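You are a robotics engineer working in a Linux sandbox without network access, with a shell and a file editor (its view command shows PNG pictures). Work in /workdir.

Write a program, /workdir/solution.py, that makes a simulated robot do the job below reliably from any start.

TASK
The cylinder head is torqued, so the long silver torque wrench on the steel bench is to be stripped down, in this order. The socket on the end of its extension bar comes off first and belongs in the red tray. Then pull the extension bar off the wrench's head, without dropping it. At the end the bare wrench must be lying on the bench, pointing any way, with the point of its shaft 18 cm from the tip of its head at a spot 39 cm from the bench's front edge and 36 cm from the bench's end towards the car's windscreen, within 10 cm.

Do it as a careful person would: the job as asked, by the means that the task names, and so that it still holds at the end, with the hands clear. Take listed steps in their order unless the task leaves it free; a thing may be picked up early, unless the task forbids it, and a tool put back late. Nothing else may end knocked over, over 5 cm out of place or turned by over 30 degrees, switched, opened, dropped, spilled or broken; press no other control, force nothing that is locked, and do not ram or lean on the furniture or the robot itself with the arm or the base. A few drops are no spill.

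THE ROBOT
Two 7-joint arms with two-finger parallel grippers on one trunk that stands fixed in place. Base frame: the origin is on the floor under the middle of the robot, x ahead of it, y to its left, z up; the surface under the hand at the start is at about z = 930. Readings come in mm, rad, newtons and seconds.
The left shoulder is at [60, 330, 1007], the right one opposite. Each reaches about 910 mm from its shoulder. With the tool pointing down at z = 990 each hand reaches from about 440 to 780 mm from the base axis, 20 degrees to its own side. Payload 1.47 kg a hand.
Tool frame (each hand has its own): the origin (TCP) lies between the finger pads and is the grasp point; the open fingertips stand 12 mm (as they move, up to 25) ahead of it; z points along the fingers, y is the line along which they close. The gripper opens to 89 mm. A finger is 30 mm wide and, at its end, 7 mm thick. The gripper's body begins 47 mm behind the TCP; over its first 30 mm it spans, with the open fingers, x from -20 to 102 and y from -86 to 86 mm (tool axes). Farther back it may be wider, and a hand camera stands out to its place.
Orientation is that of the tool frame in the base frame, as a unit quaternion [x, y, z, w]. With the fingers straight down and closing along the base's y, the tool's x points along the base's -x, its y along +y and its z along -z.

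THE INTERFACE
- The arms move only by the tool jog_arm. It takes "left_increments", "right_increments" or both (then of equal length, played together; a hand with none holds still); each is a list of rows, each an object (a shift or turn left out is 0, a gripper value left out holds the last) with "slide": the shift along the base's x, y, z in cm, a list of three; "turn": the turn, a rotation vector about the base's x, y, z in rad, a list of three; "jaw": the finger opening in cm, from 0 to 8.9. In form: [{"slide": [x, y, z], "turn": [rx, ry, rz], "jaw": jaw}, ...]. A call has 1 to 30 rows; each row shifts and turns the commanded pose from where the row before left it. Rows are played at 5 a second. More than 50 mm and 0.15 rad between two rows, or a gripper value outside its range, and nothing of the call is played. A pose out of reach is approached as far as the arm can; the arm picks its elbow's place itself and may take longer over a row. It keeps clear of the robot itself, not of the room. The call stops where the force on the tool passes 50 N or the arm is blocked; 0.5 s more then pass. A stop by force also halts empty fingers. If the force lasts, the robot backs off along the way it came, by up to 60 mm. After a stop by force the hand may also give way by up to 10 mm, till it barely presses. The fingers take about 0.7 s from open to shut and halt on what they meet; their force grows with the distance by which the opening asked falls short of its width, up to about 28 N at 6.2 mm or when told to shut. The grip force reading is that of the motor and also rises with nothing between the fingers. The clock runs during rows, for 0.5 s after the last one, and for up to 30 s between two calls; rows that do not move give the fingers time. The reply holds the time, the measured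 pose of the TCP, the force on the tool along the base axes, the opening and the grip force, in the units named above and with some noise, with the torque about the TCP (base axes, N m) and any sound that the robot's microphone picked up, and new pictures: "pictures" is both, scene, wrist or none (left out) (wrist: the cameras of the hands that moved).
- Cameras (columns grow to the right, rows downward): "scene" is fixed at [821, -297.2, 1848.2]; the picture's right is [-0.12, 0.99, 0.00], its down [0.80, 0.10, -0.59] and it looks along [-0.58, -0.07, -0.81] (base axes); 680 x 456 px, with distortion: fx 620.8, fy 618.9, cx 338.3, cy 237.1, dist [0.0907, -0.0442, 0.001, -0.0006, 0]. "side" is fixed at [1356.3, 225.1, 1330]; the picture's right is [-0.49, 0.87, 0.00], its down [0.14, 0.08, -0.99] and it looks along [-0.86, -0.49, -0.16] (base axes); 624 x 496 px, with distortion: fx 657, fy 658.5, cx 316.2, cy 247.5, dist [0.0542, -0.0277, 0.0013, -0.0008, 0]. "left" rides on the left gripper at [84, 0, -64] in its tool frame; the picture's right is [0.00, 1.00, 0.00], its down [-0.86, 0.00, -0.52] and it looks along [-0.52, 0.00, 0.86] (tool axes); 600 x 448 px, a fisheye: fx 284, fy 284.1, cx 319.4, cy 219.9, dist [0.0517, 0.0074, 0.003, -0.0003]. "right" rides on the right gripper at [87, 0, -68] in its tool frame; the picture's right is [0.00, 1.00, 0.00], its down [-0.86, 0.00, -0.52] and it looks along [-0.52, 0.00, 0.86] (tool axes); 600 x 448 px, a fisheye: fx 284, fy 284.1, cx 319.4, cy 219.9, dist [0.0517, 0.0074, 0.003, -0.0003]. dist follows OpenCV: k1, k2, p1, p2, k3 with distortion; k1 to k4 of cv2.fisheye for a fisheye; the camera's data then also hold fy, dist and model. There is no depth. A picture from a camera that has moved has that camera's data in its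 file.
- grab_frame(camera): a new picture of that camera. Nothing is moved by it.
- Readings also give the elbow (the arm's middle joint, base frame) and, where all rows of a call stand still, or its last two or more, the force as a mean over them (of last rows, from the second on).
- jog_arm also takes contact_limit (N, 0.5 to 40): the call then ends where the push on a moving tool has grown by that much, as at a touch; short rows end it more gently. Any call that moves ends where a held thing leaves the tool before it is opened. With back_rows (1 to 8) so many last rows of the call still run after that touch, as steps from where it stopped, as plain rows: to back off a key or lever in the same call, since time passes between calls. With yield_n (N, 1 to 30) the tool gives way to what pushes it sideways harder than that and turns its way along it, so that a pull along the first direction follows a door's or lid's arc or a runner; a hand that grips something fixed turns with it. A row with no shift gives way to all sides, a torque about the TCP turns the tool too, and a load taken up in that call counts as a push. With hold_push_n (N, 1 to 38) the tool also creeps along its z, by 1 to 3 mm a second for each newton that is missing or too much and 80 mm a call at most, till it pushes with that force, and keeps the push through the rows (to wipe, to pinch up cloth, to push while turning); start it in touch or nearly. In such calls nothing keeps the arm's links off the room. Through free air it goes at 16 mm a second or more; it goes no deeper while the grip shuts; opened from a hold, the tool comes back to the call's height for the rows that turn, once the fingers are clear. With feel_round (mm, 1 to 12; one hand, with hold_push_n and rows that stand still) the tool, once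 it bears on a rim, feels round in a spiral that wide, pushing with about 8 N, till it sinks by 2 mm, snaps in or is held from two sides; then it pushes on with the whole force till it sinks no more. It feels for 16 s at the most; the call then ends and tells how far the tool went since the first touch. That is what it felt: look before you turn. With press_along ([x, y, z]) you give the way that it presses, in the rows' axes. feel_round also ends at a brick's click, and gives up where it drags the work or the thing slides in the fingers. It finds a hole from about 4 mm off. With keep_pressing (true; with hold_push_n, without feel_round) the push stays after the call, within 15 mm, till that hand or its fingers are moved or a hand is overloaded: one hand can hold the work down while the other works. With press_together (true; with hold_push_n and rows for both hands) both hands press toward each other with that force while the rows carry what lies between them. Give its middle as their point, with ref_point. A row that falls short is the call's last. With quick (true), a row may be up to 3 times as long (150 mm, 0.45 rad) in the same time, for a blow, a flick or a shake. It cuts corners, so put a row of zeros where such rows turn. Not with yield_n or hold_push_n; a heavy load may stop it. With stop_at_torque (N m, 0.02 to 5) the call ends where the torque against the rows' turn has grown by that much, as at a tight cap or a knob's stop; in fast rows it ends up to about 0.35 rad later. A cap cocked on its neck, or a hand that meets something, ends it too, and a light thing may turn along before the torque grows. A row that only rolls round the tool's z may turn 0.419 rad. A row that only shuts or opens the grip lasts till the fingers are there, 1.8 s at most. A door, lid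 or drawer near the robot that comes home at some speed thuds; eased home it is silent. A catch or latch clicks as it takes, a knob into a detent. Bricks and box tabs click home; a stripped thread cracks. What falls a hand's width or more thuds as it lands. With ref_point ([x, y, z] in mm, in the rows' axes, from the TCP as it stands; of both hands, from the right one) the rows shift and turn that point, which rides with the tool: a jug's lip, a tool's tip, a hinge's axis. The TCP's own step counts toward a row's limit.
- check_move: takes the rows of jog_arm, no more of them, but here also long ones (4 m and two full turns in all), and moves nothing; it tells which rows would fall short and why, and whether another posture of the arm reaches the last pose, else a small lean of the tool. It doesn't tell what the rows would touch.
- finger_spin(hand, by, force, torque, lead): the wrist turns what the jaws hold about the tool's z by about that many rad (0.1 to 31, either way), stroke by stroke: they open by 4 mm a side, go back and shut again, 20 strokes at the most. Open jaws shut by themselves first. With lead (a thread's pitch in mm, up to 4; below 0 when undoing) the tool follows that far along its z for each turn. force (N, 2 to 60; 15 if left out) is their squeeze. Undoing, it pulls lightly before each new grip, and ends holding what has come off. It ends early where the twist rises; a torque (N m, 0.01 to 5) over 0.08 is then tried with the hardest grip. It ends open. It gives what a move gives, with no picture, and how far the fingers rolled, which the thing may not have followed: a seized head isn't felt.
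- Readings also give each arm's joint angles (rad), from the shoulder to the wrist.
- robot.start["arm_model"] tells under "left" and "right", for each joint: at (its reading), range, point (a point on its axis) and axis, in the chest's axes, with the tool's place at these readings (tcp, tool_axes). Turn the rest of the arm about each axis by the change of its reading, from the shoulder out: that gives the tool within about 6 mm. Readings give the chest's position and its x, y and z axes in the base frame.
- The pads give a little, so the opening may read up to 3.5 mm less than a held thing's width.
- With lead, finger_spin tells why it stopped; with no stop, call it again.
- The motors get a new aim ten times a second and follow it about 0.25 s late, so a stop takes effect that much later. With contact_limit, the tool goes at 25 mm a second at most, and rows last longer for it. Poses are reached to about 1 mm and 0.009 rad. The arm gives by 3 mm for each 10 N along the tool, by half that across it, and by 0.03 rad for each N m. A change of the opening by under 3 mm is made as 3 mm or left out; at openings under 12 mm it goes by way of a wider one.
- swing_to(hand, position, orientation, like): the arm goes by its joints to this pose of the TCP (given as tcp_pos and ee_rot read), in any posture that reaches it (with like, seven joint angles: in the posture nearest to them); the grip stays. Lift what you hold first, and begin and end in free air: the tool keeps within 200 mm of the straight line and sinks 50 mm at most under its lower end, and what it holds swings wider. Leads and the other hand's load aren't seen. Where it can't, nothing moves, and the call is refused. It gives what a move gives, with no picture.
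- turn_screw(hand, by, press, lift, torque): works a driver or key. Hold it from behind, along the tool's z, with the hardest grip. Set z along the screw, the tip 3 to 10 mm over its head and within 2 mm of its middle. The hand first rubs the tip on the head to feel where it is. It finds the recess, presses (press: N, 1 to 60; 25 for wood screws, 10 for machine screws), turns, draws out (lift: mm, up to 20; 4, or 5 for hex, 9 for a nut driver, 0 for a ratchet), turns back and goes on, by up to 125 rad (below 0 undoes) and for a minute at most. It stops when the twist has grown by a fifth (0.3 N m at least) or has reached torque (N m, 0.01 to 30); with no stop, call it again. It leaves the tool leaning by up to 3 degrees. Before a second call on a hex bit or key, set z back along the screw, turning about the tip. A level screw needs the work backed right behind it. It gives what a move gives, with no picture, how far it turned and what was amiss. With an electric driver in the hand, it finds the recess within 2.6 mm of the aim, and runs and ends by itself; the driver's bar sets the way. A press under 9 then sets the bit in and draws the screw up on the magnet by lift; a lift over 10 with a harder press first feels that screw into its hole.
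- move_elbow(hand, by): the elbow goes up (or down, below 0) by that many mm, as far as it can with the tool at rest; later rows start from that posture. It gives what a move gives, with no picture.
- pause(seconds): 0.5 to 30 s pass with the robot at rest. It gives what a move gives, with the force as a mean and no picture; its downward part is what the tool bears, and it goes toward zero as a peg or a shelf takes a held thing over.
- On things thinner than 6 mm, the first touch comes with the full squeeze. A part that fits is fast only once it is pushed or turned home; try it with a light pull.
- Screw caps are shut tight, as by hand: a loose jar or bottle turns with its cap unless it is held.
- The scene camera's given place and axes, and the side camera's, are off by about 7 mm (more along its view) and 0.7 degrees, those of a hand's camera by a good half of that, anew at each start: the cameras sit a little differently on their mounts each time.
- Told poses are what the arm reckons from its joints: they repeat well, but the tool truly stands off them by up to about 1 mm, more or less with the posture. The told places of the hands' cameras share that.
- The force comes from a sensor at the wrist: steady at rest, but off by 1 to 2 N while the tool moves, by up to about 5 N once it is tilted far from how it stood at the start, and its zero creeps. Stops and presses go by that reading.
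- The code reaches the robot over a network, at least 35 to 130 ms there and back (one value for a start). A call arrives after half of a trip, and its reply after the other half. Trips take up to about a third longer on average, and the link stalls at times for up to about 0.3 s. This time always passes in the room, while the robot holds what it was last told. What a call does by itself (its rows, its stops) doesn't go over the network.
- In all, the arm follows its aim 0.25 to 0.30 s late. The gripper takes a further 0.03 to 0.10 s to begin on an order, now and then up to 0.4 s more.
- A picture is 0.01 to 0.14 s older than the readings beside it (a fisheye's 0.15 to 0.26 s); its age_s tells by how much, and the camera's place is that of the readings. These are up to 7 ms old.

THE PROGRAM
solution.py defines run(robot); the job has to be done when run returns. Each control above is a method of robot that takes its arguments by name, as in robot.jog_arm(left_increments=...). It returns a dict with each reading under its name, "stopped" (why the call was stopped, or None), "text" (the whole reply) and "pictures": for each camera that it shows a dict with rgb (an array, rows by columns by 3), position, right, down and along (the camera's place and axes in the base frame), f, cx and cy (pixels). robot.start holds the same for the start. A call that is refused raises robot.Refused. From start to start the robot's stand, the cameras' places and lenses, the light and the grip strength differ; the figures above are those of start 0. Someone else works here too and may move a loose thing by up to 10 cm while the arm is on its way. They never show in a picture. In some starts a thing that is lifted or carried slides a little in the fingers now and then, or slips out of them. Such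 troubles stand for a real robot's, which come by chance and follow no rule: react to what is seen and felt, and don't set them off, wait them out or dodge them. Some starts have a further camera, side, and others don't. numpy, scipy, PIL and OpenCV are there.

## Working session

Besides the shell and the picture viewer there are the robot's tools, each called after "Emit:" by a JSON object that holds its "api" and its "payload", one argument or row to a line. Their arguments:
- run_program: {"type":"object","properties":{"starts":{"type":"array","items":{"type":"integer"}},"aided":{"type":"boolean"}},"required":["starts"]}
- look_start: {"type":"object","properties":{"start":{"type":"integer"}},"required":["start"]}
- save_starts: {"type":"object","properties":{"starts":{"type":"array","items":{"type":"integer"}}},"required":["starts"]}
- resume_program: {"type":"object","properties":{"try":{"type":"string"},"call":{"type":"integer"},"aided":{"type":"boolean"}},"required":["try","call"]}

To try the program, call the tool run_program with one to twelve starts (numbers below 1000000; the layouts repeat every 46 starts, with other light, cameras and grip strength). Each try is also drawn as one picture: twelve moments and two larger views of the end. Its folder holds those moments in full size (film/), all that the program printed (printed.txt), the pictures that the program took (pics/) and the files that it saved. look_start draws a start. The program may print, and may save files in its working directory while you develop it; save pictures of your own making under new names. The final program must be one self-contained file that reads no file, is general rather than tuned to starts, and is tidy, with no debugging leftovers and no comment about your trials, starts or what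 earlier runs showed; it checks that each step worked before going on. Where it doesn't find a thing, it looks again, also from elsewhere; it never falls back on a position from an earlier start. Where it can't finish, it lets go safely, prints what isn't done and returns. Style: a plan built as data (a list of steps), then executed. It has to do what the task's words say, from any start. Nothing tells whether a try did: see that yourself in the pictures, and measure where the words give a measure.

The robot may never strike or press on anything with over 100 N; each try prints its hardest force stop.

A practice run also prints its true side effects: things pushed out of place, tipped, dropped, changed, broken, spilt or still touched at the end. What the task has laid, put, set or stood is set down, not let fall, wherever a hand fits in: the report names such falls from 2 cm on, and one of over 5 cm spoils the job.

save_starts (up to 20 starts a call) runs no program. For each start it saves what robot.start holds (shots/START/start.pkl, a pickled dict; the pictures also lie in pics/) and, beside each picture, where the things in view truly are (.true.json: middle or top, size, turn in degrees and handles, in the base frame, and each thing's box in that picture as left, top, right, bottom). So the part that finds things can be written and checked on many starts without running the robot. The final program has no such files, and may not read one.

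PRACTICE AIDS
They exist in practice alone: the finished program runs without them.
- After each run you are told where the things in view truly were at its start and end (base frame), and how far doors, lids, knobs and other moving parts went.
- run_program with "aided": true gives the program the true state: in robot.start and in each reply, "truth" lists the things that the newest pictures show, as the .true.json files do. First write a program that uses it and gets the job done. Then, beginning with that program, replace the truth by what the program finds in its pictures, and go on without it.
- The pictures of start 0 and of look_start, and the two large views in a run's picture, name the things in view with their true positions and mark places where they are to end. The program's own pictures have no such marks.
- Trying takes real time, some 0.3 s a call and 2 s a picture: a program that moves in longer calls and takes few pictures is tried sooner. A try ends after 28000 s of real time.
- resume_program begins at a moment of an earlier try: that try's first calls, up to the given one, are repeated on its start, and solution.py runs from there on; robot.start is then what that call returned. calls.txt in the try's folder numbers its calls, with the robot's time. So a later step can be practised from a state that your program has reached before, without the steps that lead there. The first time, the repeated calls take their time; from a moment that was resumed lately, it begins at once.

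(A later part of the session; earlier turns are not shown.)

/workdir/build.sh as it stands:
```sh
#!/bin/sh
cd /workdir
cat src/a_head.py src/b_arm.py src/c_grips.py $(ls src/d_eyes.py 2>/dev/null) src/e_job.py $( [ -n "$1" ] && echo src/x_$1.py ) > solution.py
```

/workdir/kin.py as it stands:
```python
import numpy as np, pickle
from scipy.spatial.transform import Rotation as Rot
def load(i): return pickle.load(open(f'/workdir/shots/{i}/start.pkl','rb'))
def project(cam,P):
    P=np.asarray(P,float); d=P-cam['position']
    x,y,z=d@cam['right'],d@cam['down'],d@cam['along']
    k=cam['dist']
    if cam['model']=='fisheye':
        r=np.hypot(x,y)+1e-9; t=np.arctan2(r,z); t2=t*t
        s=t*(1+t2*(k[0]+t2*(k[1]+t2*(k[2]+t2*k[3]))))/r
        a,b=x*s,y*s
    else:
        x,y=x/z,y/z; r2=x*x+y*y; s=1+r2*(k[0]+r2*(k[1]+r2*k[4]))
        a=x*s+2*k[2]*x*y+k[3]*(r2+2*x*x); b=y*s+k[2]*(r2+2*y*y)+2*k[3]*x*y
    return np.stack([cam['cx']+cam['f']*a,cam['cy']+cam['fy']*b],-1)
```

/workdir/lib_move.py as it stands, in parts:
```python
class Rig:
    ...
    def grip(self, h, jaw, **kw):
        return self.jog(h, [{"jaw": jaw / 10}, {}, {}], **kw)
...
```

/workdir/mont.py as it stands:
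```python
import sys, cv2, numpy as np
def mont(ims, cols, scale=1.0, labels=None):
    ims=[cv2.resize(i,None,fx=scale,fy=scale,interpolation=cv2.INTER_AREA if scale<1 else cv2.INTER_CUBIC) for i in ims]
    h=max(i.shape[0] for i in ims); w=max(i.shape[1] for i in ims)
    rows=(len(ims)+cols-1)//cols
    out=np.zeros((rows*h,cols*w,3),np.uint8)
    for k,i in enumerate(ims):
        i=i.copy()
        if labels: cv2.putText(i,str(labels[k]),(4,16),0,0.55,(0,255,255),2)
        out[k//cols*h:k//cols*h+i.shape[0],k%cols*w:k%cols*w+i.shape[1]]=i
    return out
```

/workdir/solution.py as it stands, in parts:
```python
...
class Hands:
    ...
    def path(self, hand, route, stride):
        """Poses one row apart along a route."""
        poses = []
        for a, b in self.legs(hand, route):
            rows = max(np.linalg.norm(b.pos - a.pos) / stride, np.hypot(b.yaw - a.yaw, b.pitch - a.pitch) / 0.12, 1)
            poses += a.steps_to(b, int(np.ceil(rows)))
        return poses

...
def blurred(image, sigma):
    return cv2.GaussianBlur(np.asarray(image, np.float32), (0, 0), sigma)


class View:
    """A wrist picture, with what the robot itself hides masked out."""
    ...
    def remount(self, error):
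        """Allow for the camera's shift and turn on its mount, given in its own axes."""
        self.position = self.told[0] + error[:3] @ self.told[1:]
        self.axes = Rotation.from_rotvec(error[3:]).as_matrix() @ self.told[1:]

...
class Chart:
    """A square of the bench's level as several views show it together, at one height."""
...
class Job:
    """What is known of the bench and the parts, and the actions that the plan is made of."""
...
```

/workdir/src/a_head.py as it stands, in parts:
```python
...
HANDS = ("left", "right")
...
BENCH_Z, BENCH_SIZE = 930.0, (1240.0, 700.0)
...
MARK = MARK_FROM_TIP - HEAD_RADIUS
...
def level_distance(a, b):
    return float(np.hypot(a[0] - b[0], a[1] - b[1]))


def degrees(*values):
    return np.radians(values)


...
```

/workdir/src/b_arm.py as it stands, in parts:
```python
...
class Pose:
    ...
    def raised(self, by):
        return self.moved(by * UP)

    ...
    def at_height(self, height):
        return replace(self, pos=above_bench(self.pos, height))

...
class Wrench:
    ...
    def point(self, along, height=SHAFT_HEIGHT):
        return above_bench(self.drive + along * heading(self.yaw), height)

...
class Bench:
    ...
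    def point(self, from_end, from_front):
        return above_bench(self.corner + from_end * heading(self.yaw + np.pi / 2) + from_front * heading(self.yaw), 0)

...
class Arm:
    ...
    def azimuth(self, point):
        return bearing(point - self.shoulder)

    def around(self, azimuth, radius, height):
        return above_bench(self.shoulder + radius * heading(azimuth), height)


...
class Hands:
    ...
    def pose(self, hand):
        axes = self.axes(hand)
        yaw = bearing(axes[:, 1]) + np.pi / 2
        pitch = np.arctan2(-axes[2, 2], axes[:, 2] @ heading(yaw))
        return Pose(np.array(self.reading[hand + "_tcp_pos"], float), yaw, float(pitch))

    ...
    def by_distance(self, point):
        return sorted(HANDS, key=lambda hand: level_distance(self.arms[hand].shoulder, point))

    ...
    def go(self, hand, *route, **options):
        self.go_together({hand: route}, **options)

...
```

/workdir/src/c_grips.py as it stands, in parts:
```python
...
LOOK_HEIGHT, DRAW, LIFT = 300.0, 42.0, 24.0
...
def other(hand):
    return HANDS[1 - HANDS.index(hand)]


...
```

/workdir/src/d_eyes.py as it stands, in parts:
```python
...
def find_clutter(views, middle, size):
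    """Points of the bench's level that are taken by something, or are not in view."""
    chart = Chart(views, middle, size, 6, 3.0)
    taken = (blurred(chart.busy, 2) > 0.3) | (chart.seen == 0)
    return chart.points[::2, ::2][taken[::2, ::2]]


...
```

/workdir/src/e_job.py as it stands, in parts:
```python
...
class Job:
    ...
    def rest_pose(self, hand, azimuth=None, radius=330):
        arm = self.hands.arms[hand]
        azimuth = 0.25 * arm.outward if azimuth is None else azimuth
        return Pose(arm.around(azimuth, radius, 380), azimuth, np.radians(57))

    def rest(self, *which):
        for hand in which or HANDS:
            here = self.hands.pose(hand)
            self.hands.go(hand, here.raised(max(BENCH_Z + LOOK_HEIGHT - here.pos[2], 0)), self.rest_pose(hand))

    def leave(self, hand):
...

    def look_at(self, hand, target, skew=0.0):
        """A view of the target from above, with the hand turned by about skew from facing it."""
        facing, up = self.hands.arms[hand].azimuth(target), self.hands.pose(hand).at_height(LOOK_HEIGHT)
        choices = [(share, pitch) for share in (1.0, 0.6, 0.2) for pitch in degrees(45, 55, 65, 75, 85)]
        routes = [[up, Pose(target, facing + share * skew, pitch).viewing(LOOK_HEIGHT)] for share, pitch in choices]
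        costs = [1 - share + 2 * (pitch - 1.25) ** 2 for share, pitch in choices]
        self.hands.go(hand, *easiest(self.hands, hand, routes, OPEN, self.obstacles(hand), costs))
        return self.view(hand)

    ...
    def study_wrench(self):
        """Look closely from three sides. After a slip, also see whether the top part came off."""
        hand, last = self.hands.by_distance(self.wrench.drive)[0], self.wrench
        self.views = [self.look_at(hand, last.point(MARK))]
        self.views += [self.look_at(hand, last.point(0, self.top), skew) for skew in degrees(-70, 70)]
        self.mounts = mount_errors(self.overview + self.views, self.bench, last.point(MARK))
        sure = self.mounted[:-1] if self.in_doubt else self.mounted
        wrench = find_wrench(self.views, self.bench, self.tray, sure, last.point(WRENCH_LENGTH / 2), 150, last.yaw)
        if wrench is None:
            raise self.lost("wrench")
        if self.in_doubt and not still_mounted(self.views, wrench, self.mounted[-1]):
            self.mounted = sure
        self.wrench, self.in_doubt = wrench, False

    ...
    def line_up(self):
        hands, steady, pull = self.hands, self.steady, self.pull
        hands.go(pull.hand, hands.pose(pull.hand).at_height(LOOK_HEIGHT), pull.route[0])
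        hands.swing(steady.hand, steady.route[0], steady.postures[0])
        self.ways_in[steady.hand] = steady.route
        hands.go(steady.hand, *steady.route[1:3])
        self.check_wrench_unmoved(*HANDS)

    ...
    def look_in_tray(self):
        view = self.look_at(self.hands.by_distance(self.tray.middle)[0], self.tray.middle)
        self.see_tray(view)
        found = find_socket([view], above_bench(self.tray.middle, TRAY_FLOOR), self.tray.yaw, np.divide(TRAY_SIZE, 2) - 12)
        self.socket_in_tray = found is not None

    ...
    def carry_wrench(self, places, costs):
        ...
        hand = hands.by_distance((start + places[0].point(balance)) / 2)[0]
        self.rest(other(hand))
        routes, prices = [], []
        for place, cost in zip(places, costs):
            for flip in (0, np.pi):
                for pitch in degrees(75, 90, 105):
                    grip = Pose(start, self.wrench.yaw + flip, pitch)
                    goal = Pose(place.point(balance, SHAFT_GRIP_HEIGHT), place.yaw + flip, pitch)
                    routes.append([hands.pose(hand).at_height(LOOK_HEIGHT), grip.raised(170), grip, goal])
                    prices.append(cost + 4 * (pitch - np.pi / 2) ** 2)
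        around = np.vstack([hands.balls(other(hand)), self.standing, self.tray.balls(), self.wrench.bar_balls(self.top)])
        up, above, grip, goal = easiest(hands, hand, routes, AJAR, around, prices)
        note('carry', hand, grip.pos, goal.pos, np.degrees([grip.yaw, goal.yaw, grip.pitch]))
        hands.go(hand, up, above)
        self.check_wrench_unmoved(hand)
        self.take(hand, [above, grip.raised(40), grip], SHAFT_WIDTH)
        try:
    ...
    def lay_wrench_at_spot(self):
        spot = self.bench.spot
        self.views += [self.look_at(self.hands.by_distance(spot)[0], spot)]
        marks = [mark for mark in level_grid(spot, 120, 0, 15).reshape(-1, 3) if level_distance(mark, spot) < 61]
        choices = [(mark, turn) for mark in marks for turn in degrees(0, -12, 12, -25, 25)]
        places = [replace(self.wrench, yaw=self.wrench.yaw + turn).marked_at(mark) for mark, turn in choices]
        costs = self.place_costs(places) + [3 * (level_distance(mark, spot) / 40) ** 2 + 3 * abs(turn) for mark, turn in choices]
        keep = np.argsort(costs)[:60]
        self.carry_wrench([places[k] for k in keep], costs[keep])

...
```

Emit:
{"api": "run_program", "payload": {
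  "starts": [100,101,102]
}}

```text
start 100: the program ran to its end; ended at 248 s after 144 calls; force stops 0; side effects: none; picture: runs/011_start100/film.png
truly, at the start (base frame, mm): extension bar middle [601.0, 49.0, 1024.0], turned -90.0 degrees; socket middle [602.0, 49.0, 1091.0], turned -90.0 degrees; red tray middle [465.0, -90.0, 941.0], turned -90.0 degrees; torque wrench middle [600.0, -105.0, 956.0], turned -90.0 degrees; steel bench middle top [750.0, -150.0, 930.0], turned -90.0 degrees; torque wrench grip middle [600.0, -346.0, 947.0], turned to 360.0 degrees (shut 0.0, open 2448.0)
truly, at the end (base frame, mm): extension bar middle [544.0, 171.0, 992.0], turned -82.0 degrees; socket middle [468.0, -88.0, 953.0], turned -91.0 degrees; red tray middle [465.0, -90.0, 941.0], turned -90.0 degrees; torque wrench middle [708.0, -148.0, 956.0], turned -91.0 degrees; steel bench middle top [750.0, -150.0, 930.0], turned -90.0 degrees; cam bearing cap middle [842.0, -175.0, 941.0], turned -73.0 degrees; torque wrench grip middle [704.0, -389.0, 947.0], turned to 360.0 degrees (shut 0.0, open 2448.0); cam bearing cap middle [845.0, -90.0, 941.0], turned -94.0 degrees; cam bearing cap middle [834.0, -5.0, 941.0], turned -81.0 degrees; cam bearing cap middle [843.0, 80.0, 941.0], turned -104.0 degrees; bolt order sheet middle [930.0, -400.0, 930.0], its own corners [[872.0, -329.0, 930.0], [883.0, -479.0, 930.0], [988.0, -471.0, 930.0], [977.0, -322.0, 930.0]], 100% lying open
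truly, parts that move: torque wrench grip turns from 0 (shut) to 2448 (open) degrees: 360 at the start, 360 to 360 on the way, 360 at the end
study_wrench: the wrench was not found
survey: the right hand did not get where it was sent
survey: the right hand did not get where it was sent
survey: the right hand did not get where it was sent
survey: the right hand did not get where it was sent
rest: the right hand did not get where it was sent
Not done: find the bench, the tray and the wrench; lay the wrench at its spot; look the work over and take the hands clear

start 101: the program ran to its end; ended at 255 s after 134 calls; force stops 0; side effects: none; picture: runs/011_start101/film.png
truly, at the start (base frame, mm): extension bar middle [425.0, -426.0, 1024.0], turned -135.0 degrees; socket middle [425.0, -427.0, 1091.0], turned -135.0 degrees; red tray middle [230.0, -428.0, 941.0], turned -135.0 degrees; torque wrench middle [315.0, -534.0, 956.0], turned -135.0 degrees; steel bench middle top [389.0, -672.0, 930.0], turned -135.0 degrees
truly, at the end (base frame, mm): extension bar middle [485.0, -308.0, 992.0], turned -117.0 degrees; socket middle [231.0, -426.0, 953.0], turned -135.0 degrees; red tray middle [230.0, -428.0, 941.0], turned -135.0 degrees; torque wrench middle [379.0, -637.0, 956.0], turned -160.0 degrees; steel bench middle top [389.0, -672.0, 930.0], turned -135.0 degrees
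truly, parts that move: torque wrench grip turns from 0 (shut) to 2448 (open) degrees: 360 at the start, 360 to 360 on the way, 360 at the end
Done.

start 102: the program ran to its end; ended at 239 s after 136 calls; force stops 0; side effects: none; picture: runs/011_start102/film.png
truly, at the start (base frame, mm): extension bar middle [355.0, 495.0, 1024.0], turned -45.0 degrees; socket middle [356.0, 496.0, 1091.0], turned -45.0 degrees; red tray middle [356.0, 305.0, 941.0], turned -47.0 degrees; torque wrench middle [463.0, 386.0, 956.0], turned -45.0 degrees; steel bench middle top [601.0, 460.0, 930.0], turned -45.0 degrees; cam bearing cap middle [558.0, 622.0, 941.0], turned -36.0 degrees; cam bearing cap middle [504.0, 688.0, 941.0], turned -59.0 degrees; cam bearing cap middle [626.0, 569.0, 941.0], turned -49.0 degrees; cam bearing cap middle [684.0, 507.0, 941.0], turned -28.0 degrees
truly, at the end (base frame, mm): extension bar middle [204.0, 497.0, 992.0], turned -26.0 degrees; socket middle [358.0, 304.0, 953.0], turned -46.0 degrees; red tray middle [356.0, 305.0, 941.0], turned -47.0 degrees; torque wrench middle [557.0, 446.0, 956.0], turned -45.0 degrees; steel bench middle top [601.0, 460.0, 930.0], turned -45.0 degrees
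truly, parts that move: torque wrench grip turns from 0 (shut) to 2448 (open) degrees: 360 at the start, 360 to 360 on the way, 360 at the end
Done.
```

```bash
cd /workdir && cat runs/011_start100/dev.txt | grep -v "  pic"; echo; grep -v "  pic" runs/011_start101/dev.txt | tail -28; grep -E "carry|off spot|took|set down|pulled" runs/011_start102/dev.txt
```

```text
-- 0 survey
bench 2.08
tray 1.72
shaft 1.06
wrench 0.48 [603.38  46.74] -90.05
survey [ 752. -154.  930.] [468.02 -90.64 930.  ] [603.38  46.74 930.  ]
-- 23 back_off
-- 23 study_wrench
shaft 1.12
wrench 0.49 [602.17  47.24] -90.29
-- 40 choose_grips
grips right [28.  4.] 0.2 left [-60.  50.] 0.24
-- 40 line_up
unmoved 2.24
-- 57 hold_bar
-- 63 grip_top_part
took 22.8 [ 3.7 -0.9  0. ]
-- 68 pull_apart
pulled True 20.0 21.98 21.6 22.8
-- 89 back_off
-- 89 put_socket
tray 1.69
   REPLY 98 ["stopped in row 12 (left hand): the force on the tool changed by as much as was asked; the commanded pose now lies on the row's line, as far along as the tool got"] {'left': (array([468.3, -91. , 966. ]), 22.8)}
set down True [ 0.28 -0.36  0.  ] 22.8
-- 103 look_in_tray
tray 1.09
socket 0.6
-- 107 back_off
-- 107 study_wrench
shaft 1.1
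wrench 0.44 [606.02  47.24] -90.69
-- 119 choose_grips
grips right [57. 26.] 0.17 left [-45.  58.] 0.16
-- 119 line_up
unmoved 2.06
-- 133 press_head
   REPLY 141 ["stopped in row 7 (right hand): the force on the tool changed by as much as was asked; the commanded pose now lies on the row's line, as far along as the tool got"] {'right': (array([606.7,  -4.6, 986.9]), 0.0)}
pressed at [0.54 0.04 1.46]
-- 141 grip_top_part
took 16.0 [-0.7  0.4 -0.1]
-- 146 pull_apart
pulled True 14.0 19.46 22.7 16.0
-- 163 back_off
-- 163 stand_part
stand at [ 546.02  167.24 1024.  ]
   REPLY 168 ["stopped in row 13 (left hand): the force on the tool changed by as much as was asked; the commanded pose now lies on the row's line, as far along as the tool got"] {'left': (array([ 547. ,  167.4, 1022.8]), 16.0)}
set down True [ 0.98  0.16 -1.2 ] 16.0
-- 172 back_off
-- 172 study_wrench
shaft 1.01
wrench 0.47 [606.77  49.26] -90.69
-- 184 check_spot
off spot 153.65
-- 184 lay_wrench_at_spot
carry right [ 604.52 -138.73  959.  ] [ 706.65 -183.    959.  ] [449.31 449.31  90.  ]
unmoved 3.5
took 21.2 [-0.6 -0.3  0.2]
   REPLY 212 ["stopped in row 11 (right hand): the force on the tool changed by as much as was asked; the commanded pose now lies on the row's line, as far along as the tool got"] {'right': (array([ 707.5, -182. ,  959. ]), 21.2)}
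lowered [ 706.7 -181.8  977. ] True [ 707.5 -182.   959. ] [-0.3 -0.6 -8.6]
-- 217 study_wrench
shaft 0.36
wrench 0.15 [ 746.96 -470.29] 178.74
-- 232 back_off
-- 232 survey
   REPLY 240 ['right hand out of reach, approached as far as the arm can: row 2 (row 2: the arm is stretched; short by 21.0 mm and 0.0 rad)'] {'right': (array([ 647.1, -195.9, 1137.7]), 88.4)}
-- 240 back_off
-- 240 survey
   REPLY 242 ['right hand out of reach, approached as far as the arm can: row 1 (row 1: the arm is stretched; short by 29.0 mm and 0.0 rad)'] {'right': (array([ 646.3, -195.1, 1139.6]), 88.4)}
-- 242 back_off
-- 242 survey
   REPLY 244 ['right hand out of reach, approached as far as the arm can: row 1 (row 1: the arm is stretched; short by 28.0 mm and 0.0 rad)'] {'right': (array([ 645.2, -194.2, 1141.4]), 88.4)}
-- 244 back_off
-- 244 survey
   REPLY 246 ['right hand out of reach, approached as far as the arm can: row 1 (row 1: the arm is stretched; short by 28.0 mm and 0.0 rad)'] {'right': (array([ 644.1, -194. , 1143. ]), 88.4)}
-- 246 back_off
-- 246 back_off
-- 246 rest
   REPLY 248 ['right hand out of reach, approached as far as the arm can: row 1 (row 1: the arm is stretched; short by 27.0 mm and 0.0 rad)'] {'right': (array([ 643.2, -193.7, 1145.1]), 88.4)}

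-- 171 back_off
-- 171 stand_part
stand at [ 484.8  -307.44 1024.  ]
   REPLY 177 ["stopped in row 13 (right hand): the force on the tool changed by as much as was asked; the commanded pose now lies on the row's line, as far along as the tool got"] {'right': (array([ 485.2, -307.9, 1023.6]), 16.4)}
set down True [ 0.4  -0.46 -0.4 ] 16.4
-- 181 back_off
-- 181 study_wrench
shaft 1.06
wrench 0.52 [ 424.72 -427.34] -135.2
-- 196 check_spot
off spot 149.49
-- 196 lay_wrench_at_spot
carry right [ 291.32 -559.82  959.  ] [ 347.32 -646.92  959.  ] [224.8 199.8  90. ]
unmoved 1.8
took 21.1 [ 0.2 -0.3  0.4]
   REPLY 224 ["stopped in row 11 (right hand): the force on the tool changed by as much as was asked; the commanded pose now lies on the row's line, as far along as the tool got"] {'right': (array([ 347. , -648.2,  958.9]), 21.1)}
lowered [ 346.5 -647.2  977. ] True [ 347.  -648.2  958.9] [  0.1   0.3 -10.8]
-- 228 study_wrench
shaft 1.06
wrench 0.54 [ 524.52 -585.18] -160.52
-- 245 check_spot
off spot 32.54
-- 245 back_off
-- 245 look_in_tray
tray 1.68
socket 0.68
-- 251 finish
-- 254 back_off
took 23.2 [ 2.2  0.  -0.2]
pulled True 12.0 29.38 20.6 23.2
set down True [ 0.48 -0.14 -0.4 ] 23.2
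took 16.4 [ 0.9 -0.5  0.6]
pulled True 12.0 29.05 22.1 16.4
set down True [-0.12  0.2   0.1 ] 16.4
off spot 142.91
carry left [487.64 362.33 959.  ] [579.61 421.79 959.  ] [315.27 315.27  90.  ]
took 21.1 [1.  1.6 0.4]
off spot 31.87
```

View /workdir/runs/011_start100/film.png

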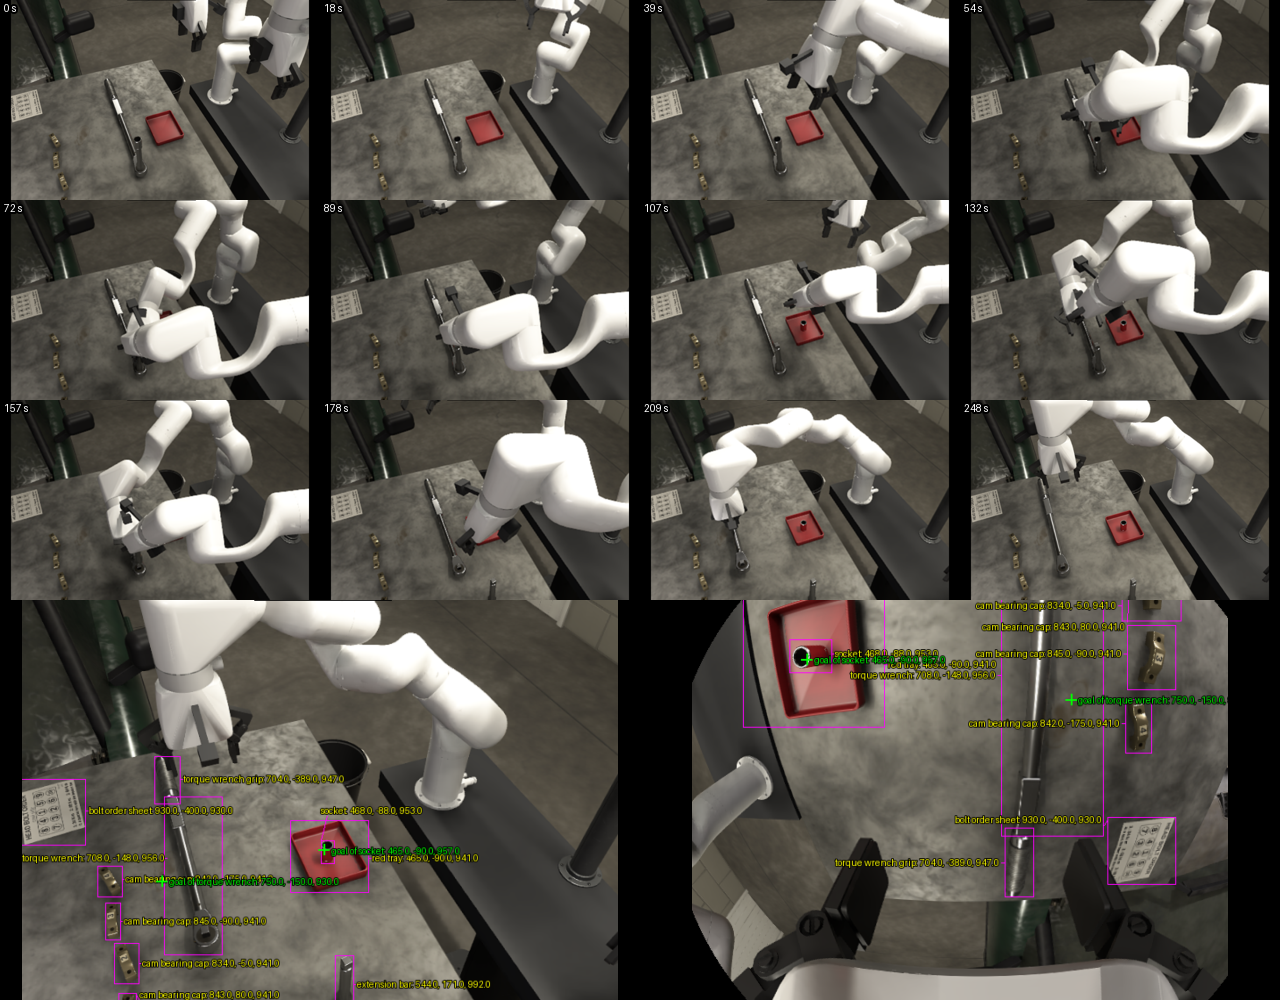

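```bash
cd /workdir && grep -nE "^--|pic" runs/011_start101/dev.txt | tr '\n' ' ' | tail -c 900; cat > ds2.py <<'E'
import pickle,glob,types,numpy as np,cv2,os
os.chdir('/tmp'); import sys; sys.path.insert(0,'/workdir')
import solution as S
os.chdir('/workdir')
from kin import load
from mont import mont
N={}
S.note=lambda k,*a:N.__setitem__(k,a)
def save(im,name='m.png'): cv2.imwrite('/workdir/'+name,im[...,::-1] if im.ndim==3 else im)
def log(run,k): return pickle.load(open(f'/workdir/runs/{run}/log{k:02d}.pkl','rb'))
_J=S.Job(types.SimpleNamespace(start=load(0)))
def view(run,k,mounts=None):
    l=log(run,k); _J.hands.reading=l['reading']; v=S.View(l['pic'],l['hand'],_J.hands); v.remount((mounts or l['mounts'])[l['hand']]); return v
def pics(run,ks,cols=2): save(mont([log(run,k)['pic']['rgb'] for k in ks],cols))
def last_mounts(run): return pickle.load(open(sorted(glob.glob(f'/workdir/runs/{run}/log*.pkl'))[-1],'rb'))['mounts']
E
cat > /tmp/t.py <<'E'
import sys; sys.path.insert(0,'/workdir')
from ds2 import *
ims=[]
for run,spot in (('011_start101',(389,-672)),('011_start102',(601,460)),('011_start100',(750,-150))):
    lines=open(f'/workdir/runs/{run}/dev.txt').read().split('\n'); i=[k for k,l in enumerate(lines) if 'lay_wrench' in l][0]
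    k=int(lines[i+1].split()[1]); V=[view(run,j,last_mounts(run)) for j in range(k-3,k+1)]
    c=S.Chart(V,spot,800,6,3.0); b=S.blurred(c.busy,2)
    im=np.dstack([np.clip(b*400,0,255)]*3); im[b>0.3]=(255,0,0); im[c.seen==0]=(0,0,255)
    im=cv2.resize(im.astype(np.uint8),None,fx=2,fy=2); cv2.circle(im,(267,267),4,(0,255,0),-1); ims.append(im[::-1].copy())
save(mont(ims,3))
E
python /tmp/t.py
```

```text
-- 41 choose_grips 22:-- 41 line_up 23:   pic 9 left 24:   pic 10 right 26:-- 59 hold_bar 27:-- 65 grip_top_part 29:-- 71 pull_apart 31:-- 89 back_off 32:-- 89 put_socket 33:   pic 11 right 37:-- 102 look_in_tray 38:   pic 12 right 41:-- 107 back_off 42:-- 107 study_wrench 43:   pic 13 right 44:   pic 14 right 45:   pic 15 right 48:-- 122 choose_grips 50:-- 122 line_up 51:   pic 16 left 52:   pic 17 right 54:-- 140 press_head 57:-- 148 grip_top_part 59:-- 154 pull_apart 61:-- 171 back_off 62:-- 171 stand_part 66:-- 181 back_off 67:-- 181 study_wrench 68:   pic 18 right 69:   pic 19 right 70:   pic 20 right 73:-- 196 check_spot 75:-- 196 lay_wrench_at_spot 76:   pic 21 right 78:   pic 22 right 83:-- 228 study_wrench 84:   pic 23 right 85:   pic 24 right 86:   pic 25 right 89:-- 245 check_spot 91:-- 245 back_off 92:-- 245 look_in_tray 93:   pic 26 right 96:-- 251 finish 97:-- 254 back_off 
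```

View /workdir/m.png

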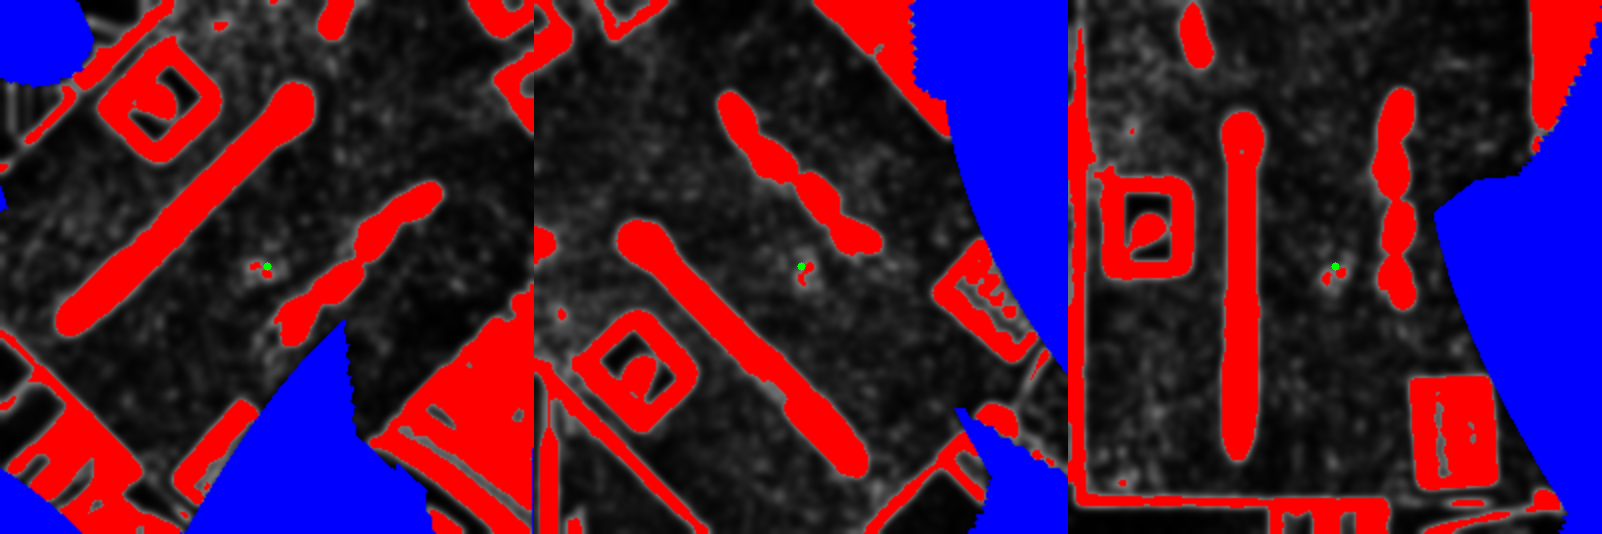

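```bash
cd /workdir && python - <<'E'
p='src/d_eyes.py'; s=open(p).read()
s=s.replace('''    taken = (blurred(chart.busy, 2) > 0.3) | (chart.seen == 0)
''','''    solid = cv2.morphologyEx(blurred(chart.busy, 2), cv2.MORPH_OPEN, cv2.getStructuringElement(cv2.MORPH_ELLIPSE, (7, 7)))
    taken = (solid > 0.33) | (chart.seen == 0)
''')
open(p,'w').write(s)
p='src/e_job.py'; s=open(p).read()
s=s.replace('''    def rest(self, *which):
        for hand in which or HANDS:
            here = self.hands.pose(hand)
            self.hands.go(hand, here.raised(max(BENCH_Z + LOOK_HEIGHT - here.pos[2], 0)), self.rest_pose(hand))
''','''    def aloft(self, hand):
        """The hand as it stands but high over the bench, drawn in as far as its reach there needs."""
        arm, here = self.hands.arms[hand], self.hands.pose(hand)
        radius = min(level_distance(here.pos, arm.shoulder), 520 + 280 * np.cos(here.pitch))
        return replace(here, pos=arm.around(arm.azimuth(here.pos), radius, max(LOOK_HEIGHT, here.pos[2] - BENCH_Z)))

    def rest(self, *which):
        for hand in which or HANDS:
            self.hands.go(hand, self.aloft(hand), self.rest_pose(hand))
''')
s=s.replace("self.hands.arms[hand].azimuth(target), self.hands.pose(hand).at_height(LOOK_HEIGHT)","self.hands.arms[hand].azimuth(target), self.aloft(hand)")
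s=s.replace("hands.go(pull.hand, hands.pose(pull.hand).at_height(LOOK_HEIGHT), pull.route[0])","hands.go(pull.hand, self.aloft(pull.hand), pull.route[0])")
s=s.replace("routes.append([hands.pose(hand).at_height(LOOK_HEIGHT), grip.raised(170), grip, goal])","routes.append([self.aloft(hand), grip.raised(170), grip, goal])")
s=s.replace('''    def look_at(self, hand, target, skew=0.0):
        """A view of the target from above, with the hand turned by about skew from facing it."""
''','''    def look_at(self, target, skew=0.0, hand=None):
        """A view of the target from above, with the hand turned by about skew from facing it."""
        hand = hand or self.hands.by_distance(target)[0]
        self.rest(other(hand))
''')
s=s.replace('''        for hand in which or HANDS:
            self.hands.go(hand, self.aloft(hand), self.rest_pose(hand))
''','''        for hand in which or HANDS:
            if np.linalg.norm(self.hands.pose(hand).pos - self.rest_pose(hand).pos) > 10:
                self.hands.go(hand, self.aloft(hand), self.rest_pose(hand))
''')
s=s.replace('''        self.views = [self.look_at(hand, last.point(MARK))]
        self.views += [self.look_at(hand, last.point(0, self.top), skew) for skew in degrees(-70, 70)]''','''        self.views = [self.look_at(last.point(MARK), 0.0, hand)]
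        self.views += [self.look_at(last.point(0, self.top), skew, hand) for skew in degrees(-70, 70)]''')
s=s.replace("view = self.look_at(self.hands.by_distance(self.tray.middle)[0], self.tray.middle)","view = self.look_at(self.tray.middle)")
s=s.replace("self.views += [self.look_at(self.hands.by_distance(spot)[0], spot)]","self.views += [self.look_at(spot)]")
open(p,'w').write(s)
E
./build.sh dev; sed -i 's/b=S.blurred(c.busy,2)/b=cv2.morphologyEx(S.blurred(c.busy,2), cv2.MORPH_OPEN, cv2.getStructuringElement(cv2.MORPH_ELLIPSE, (7, 7)))/; s/b>0.3\]/b>0.33]/' /tmp/t.py; python /tmp/t.py
```

```text
(no output)
```

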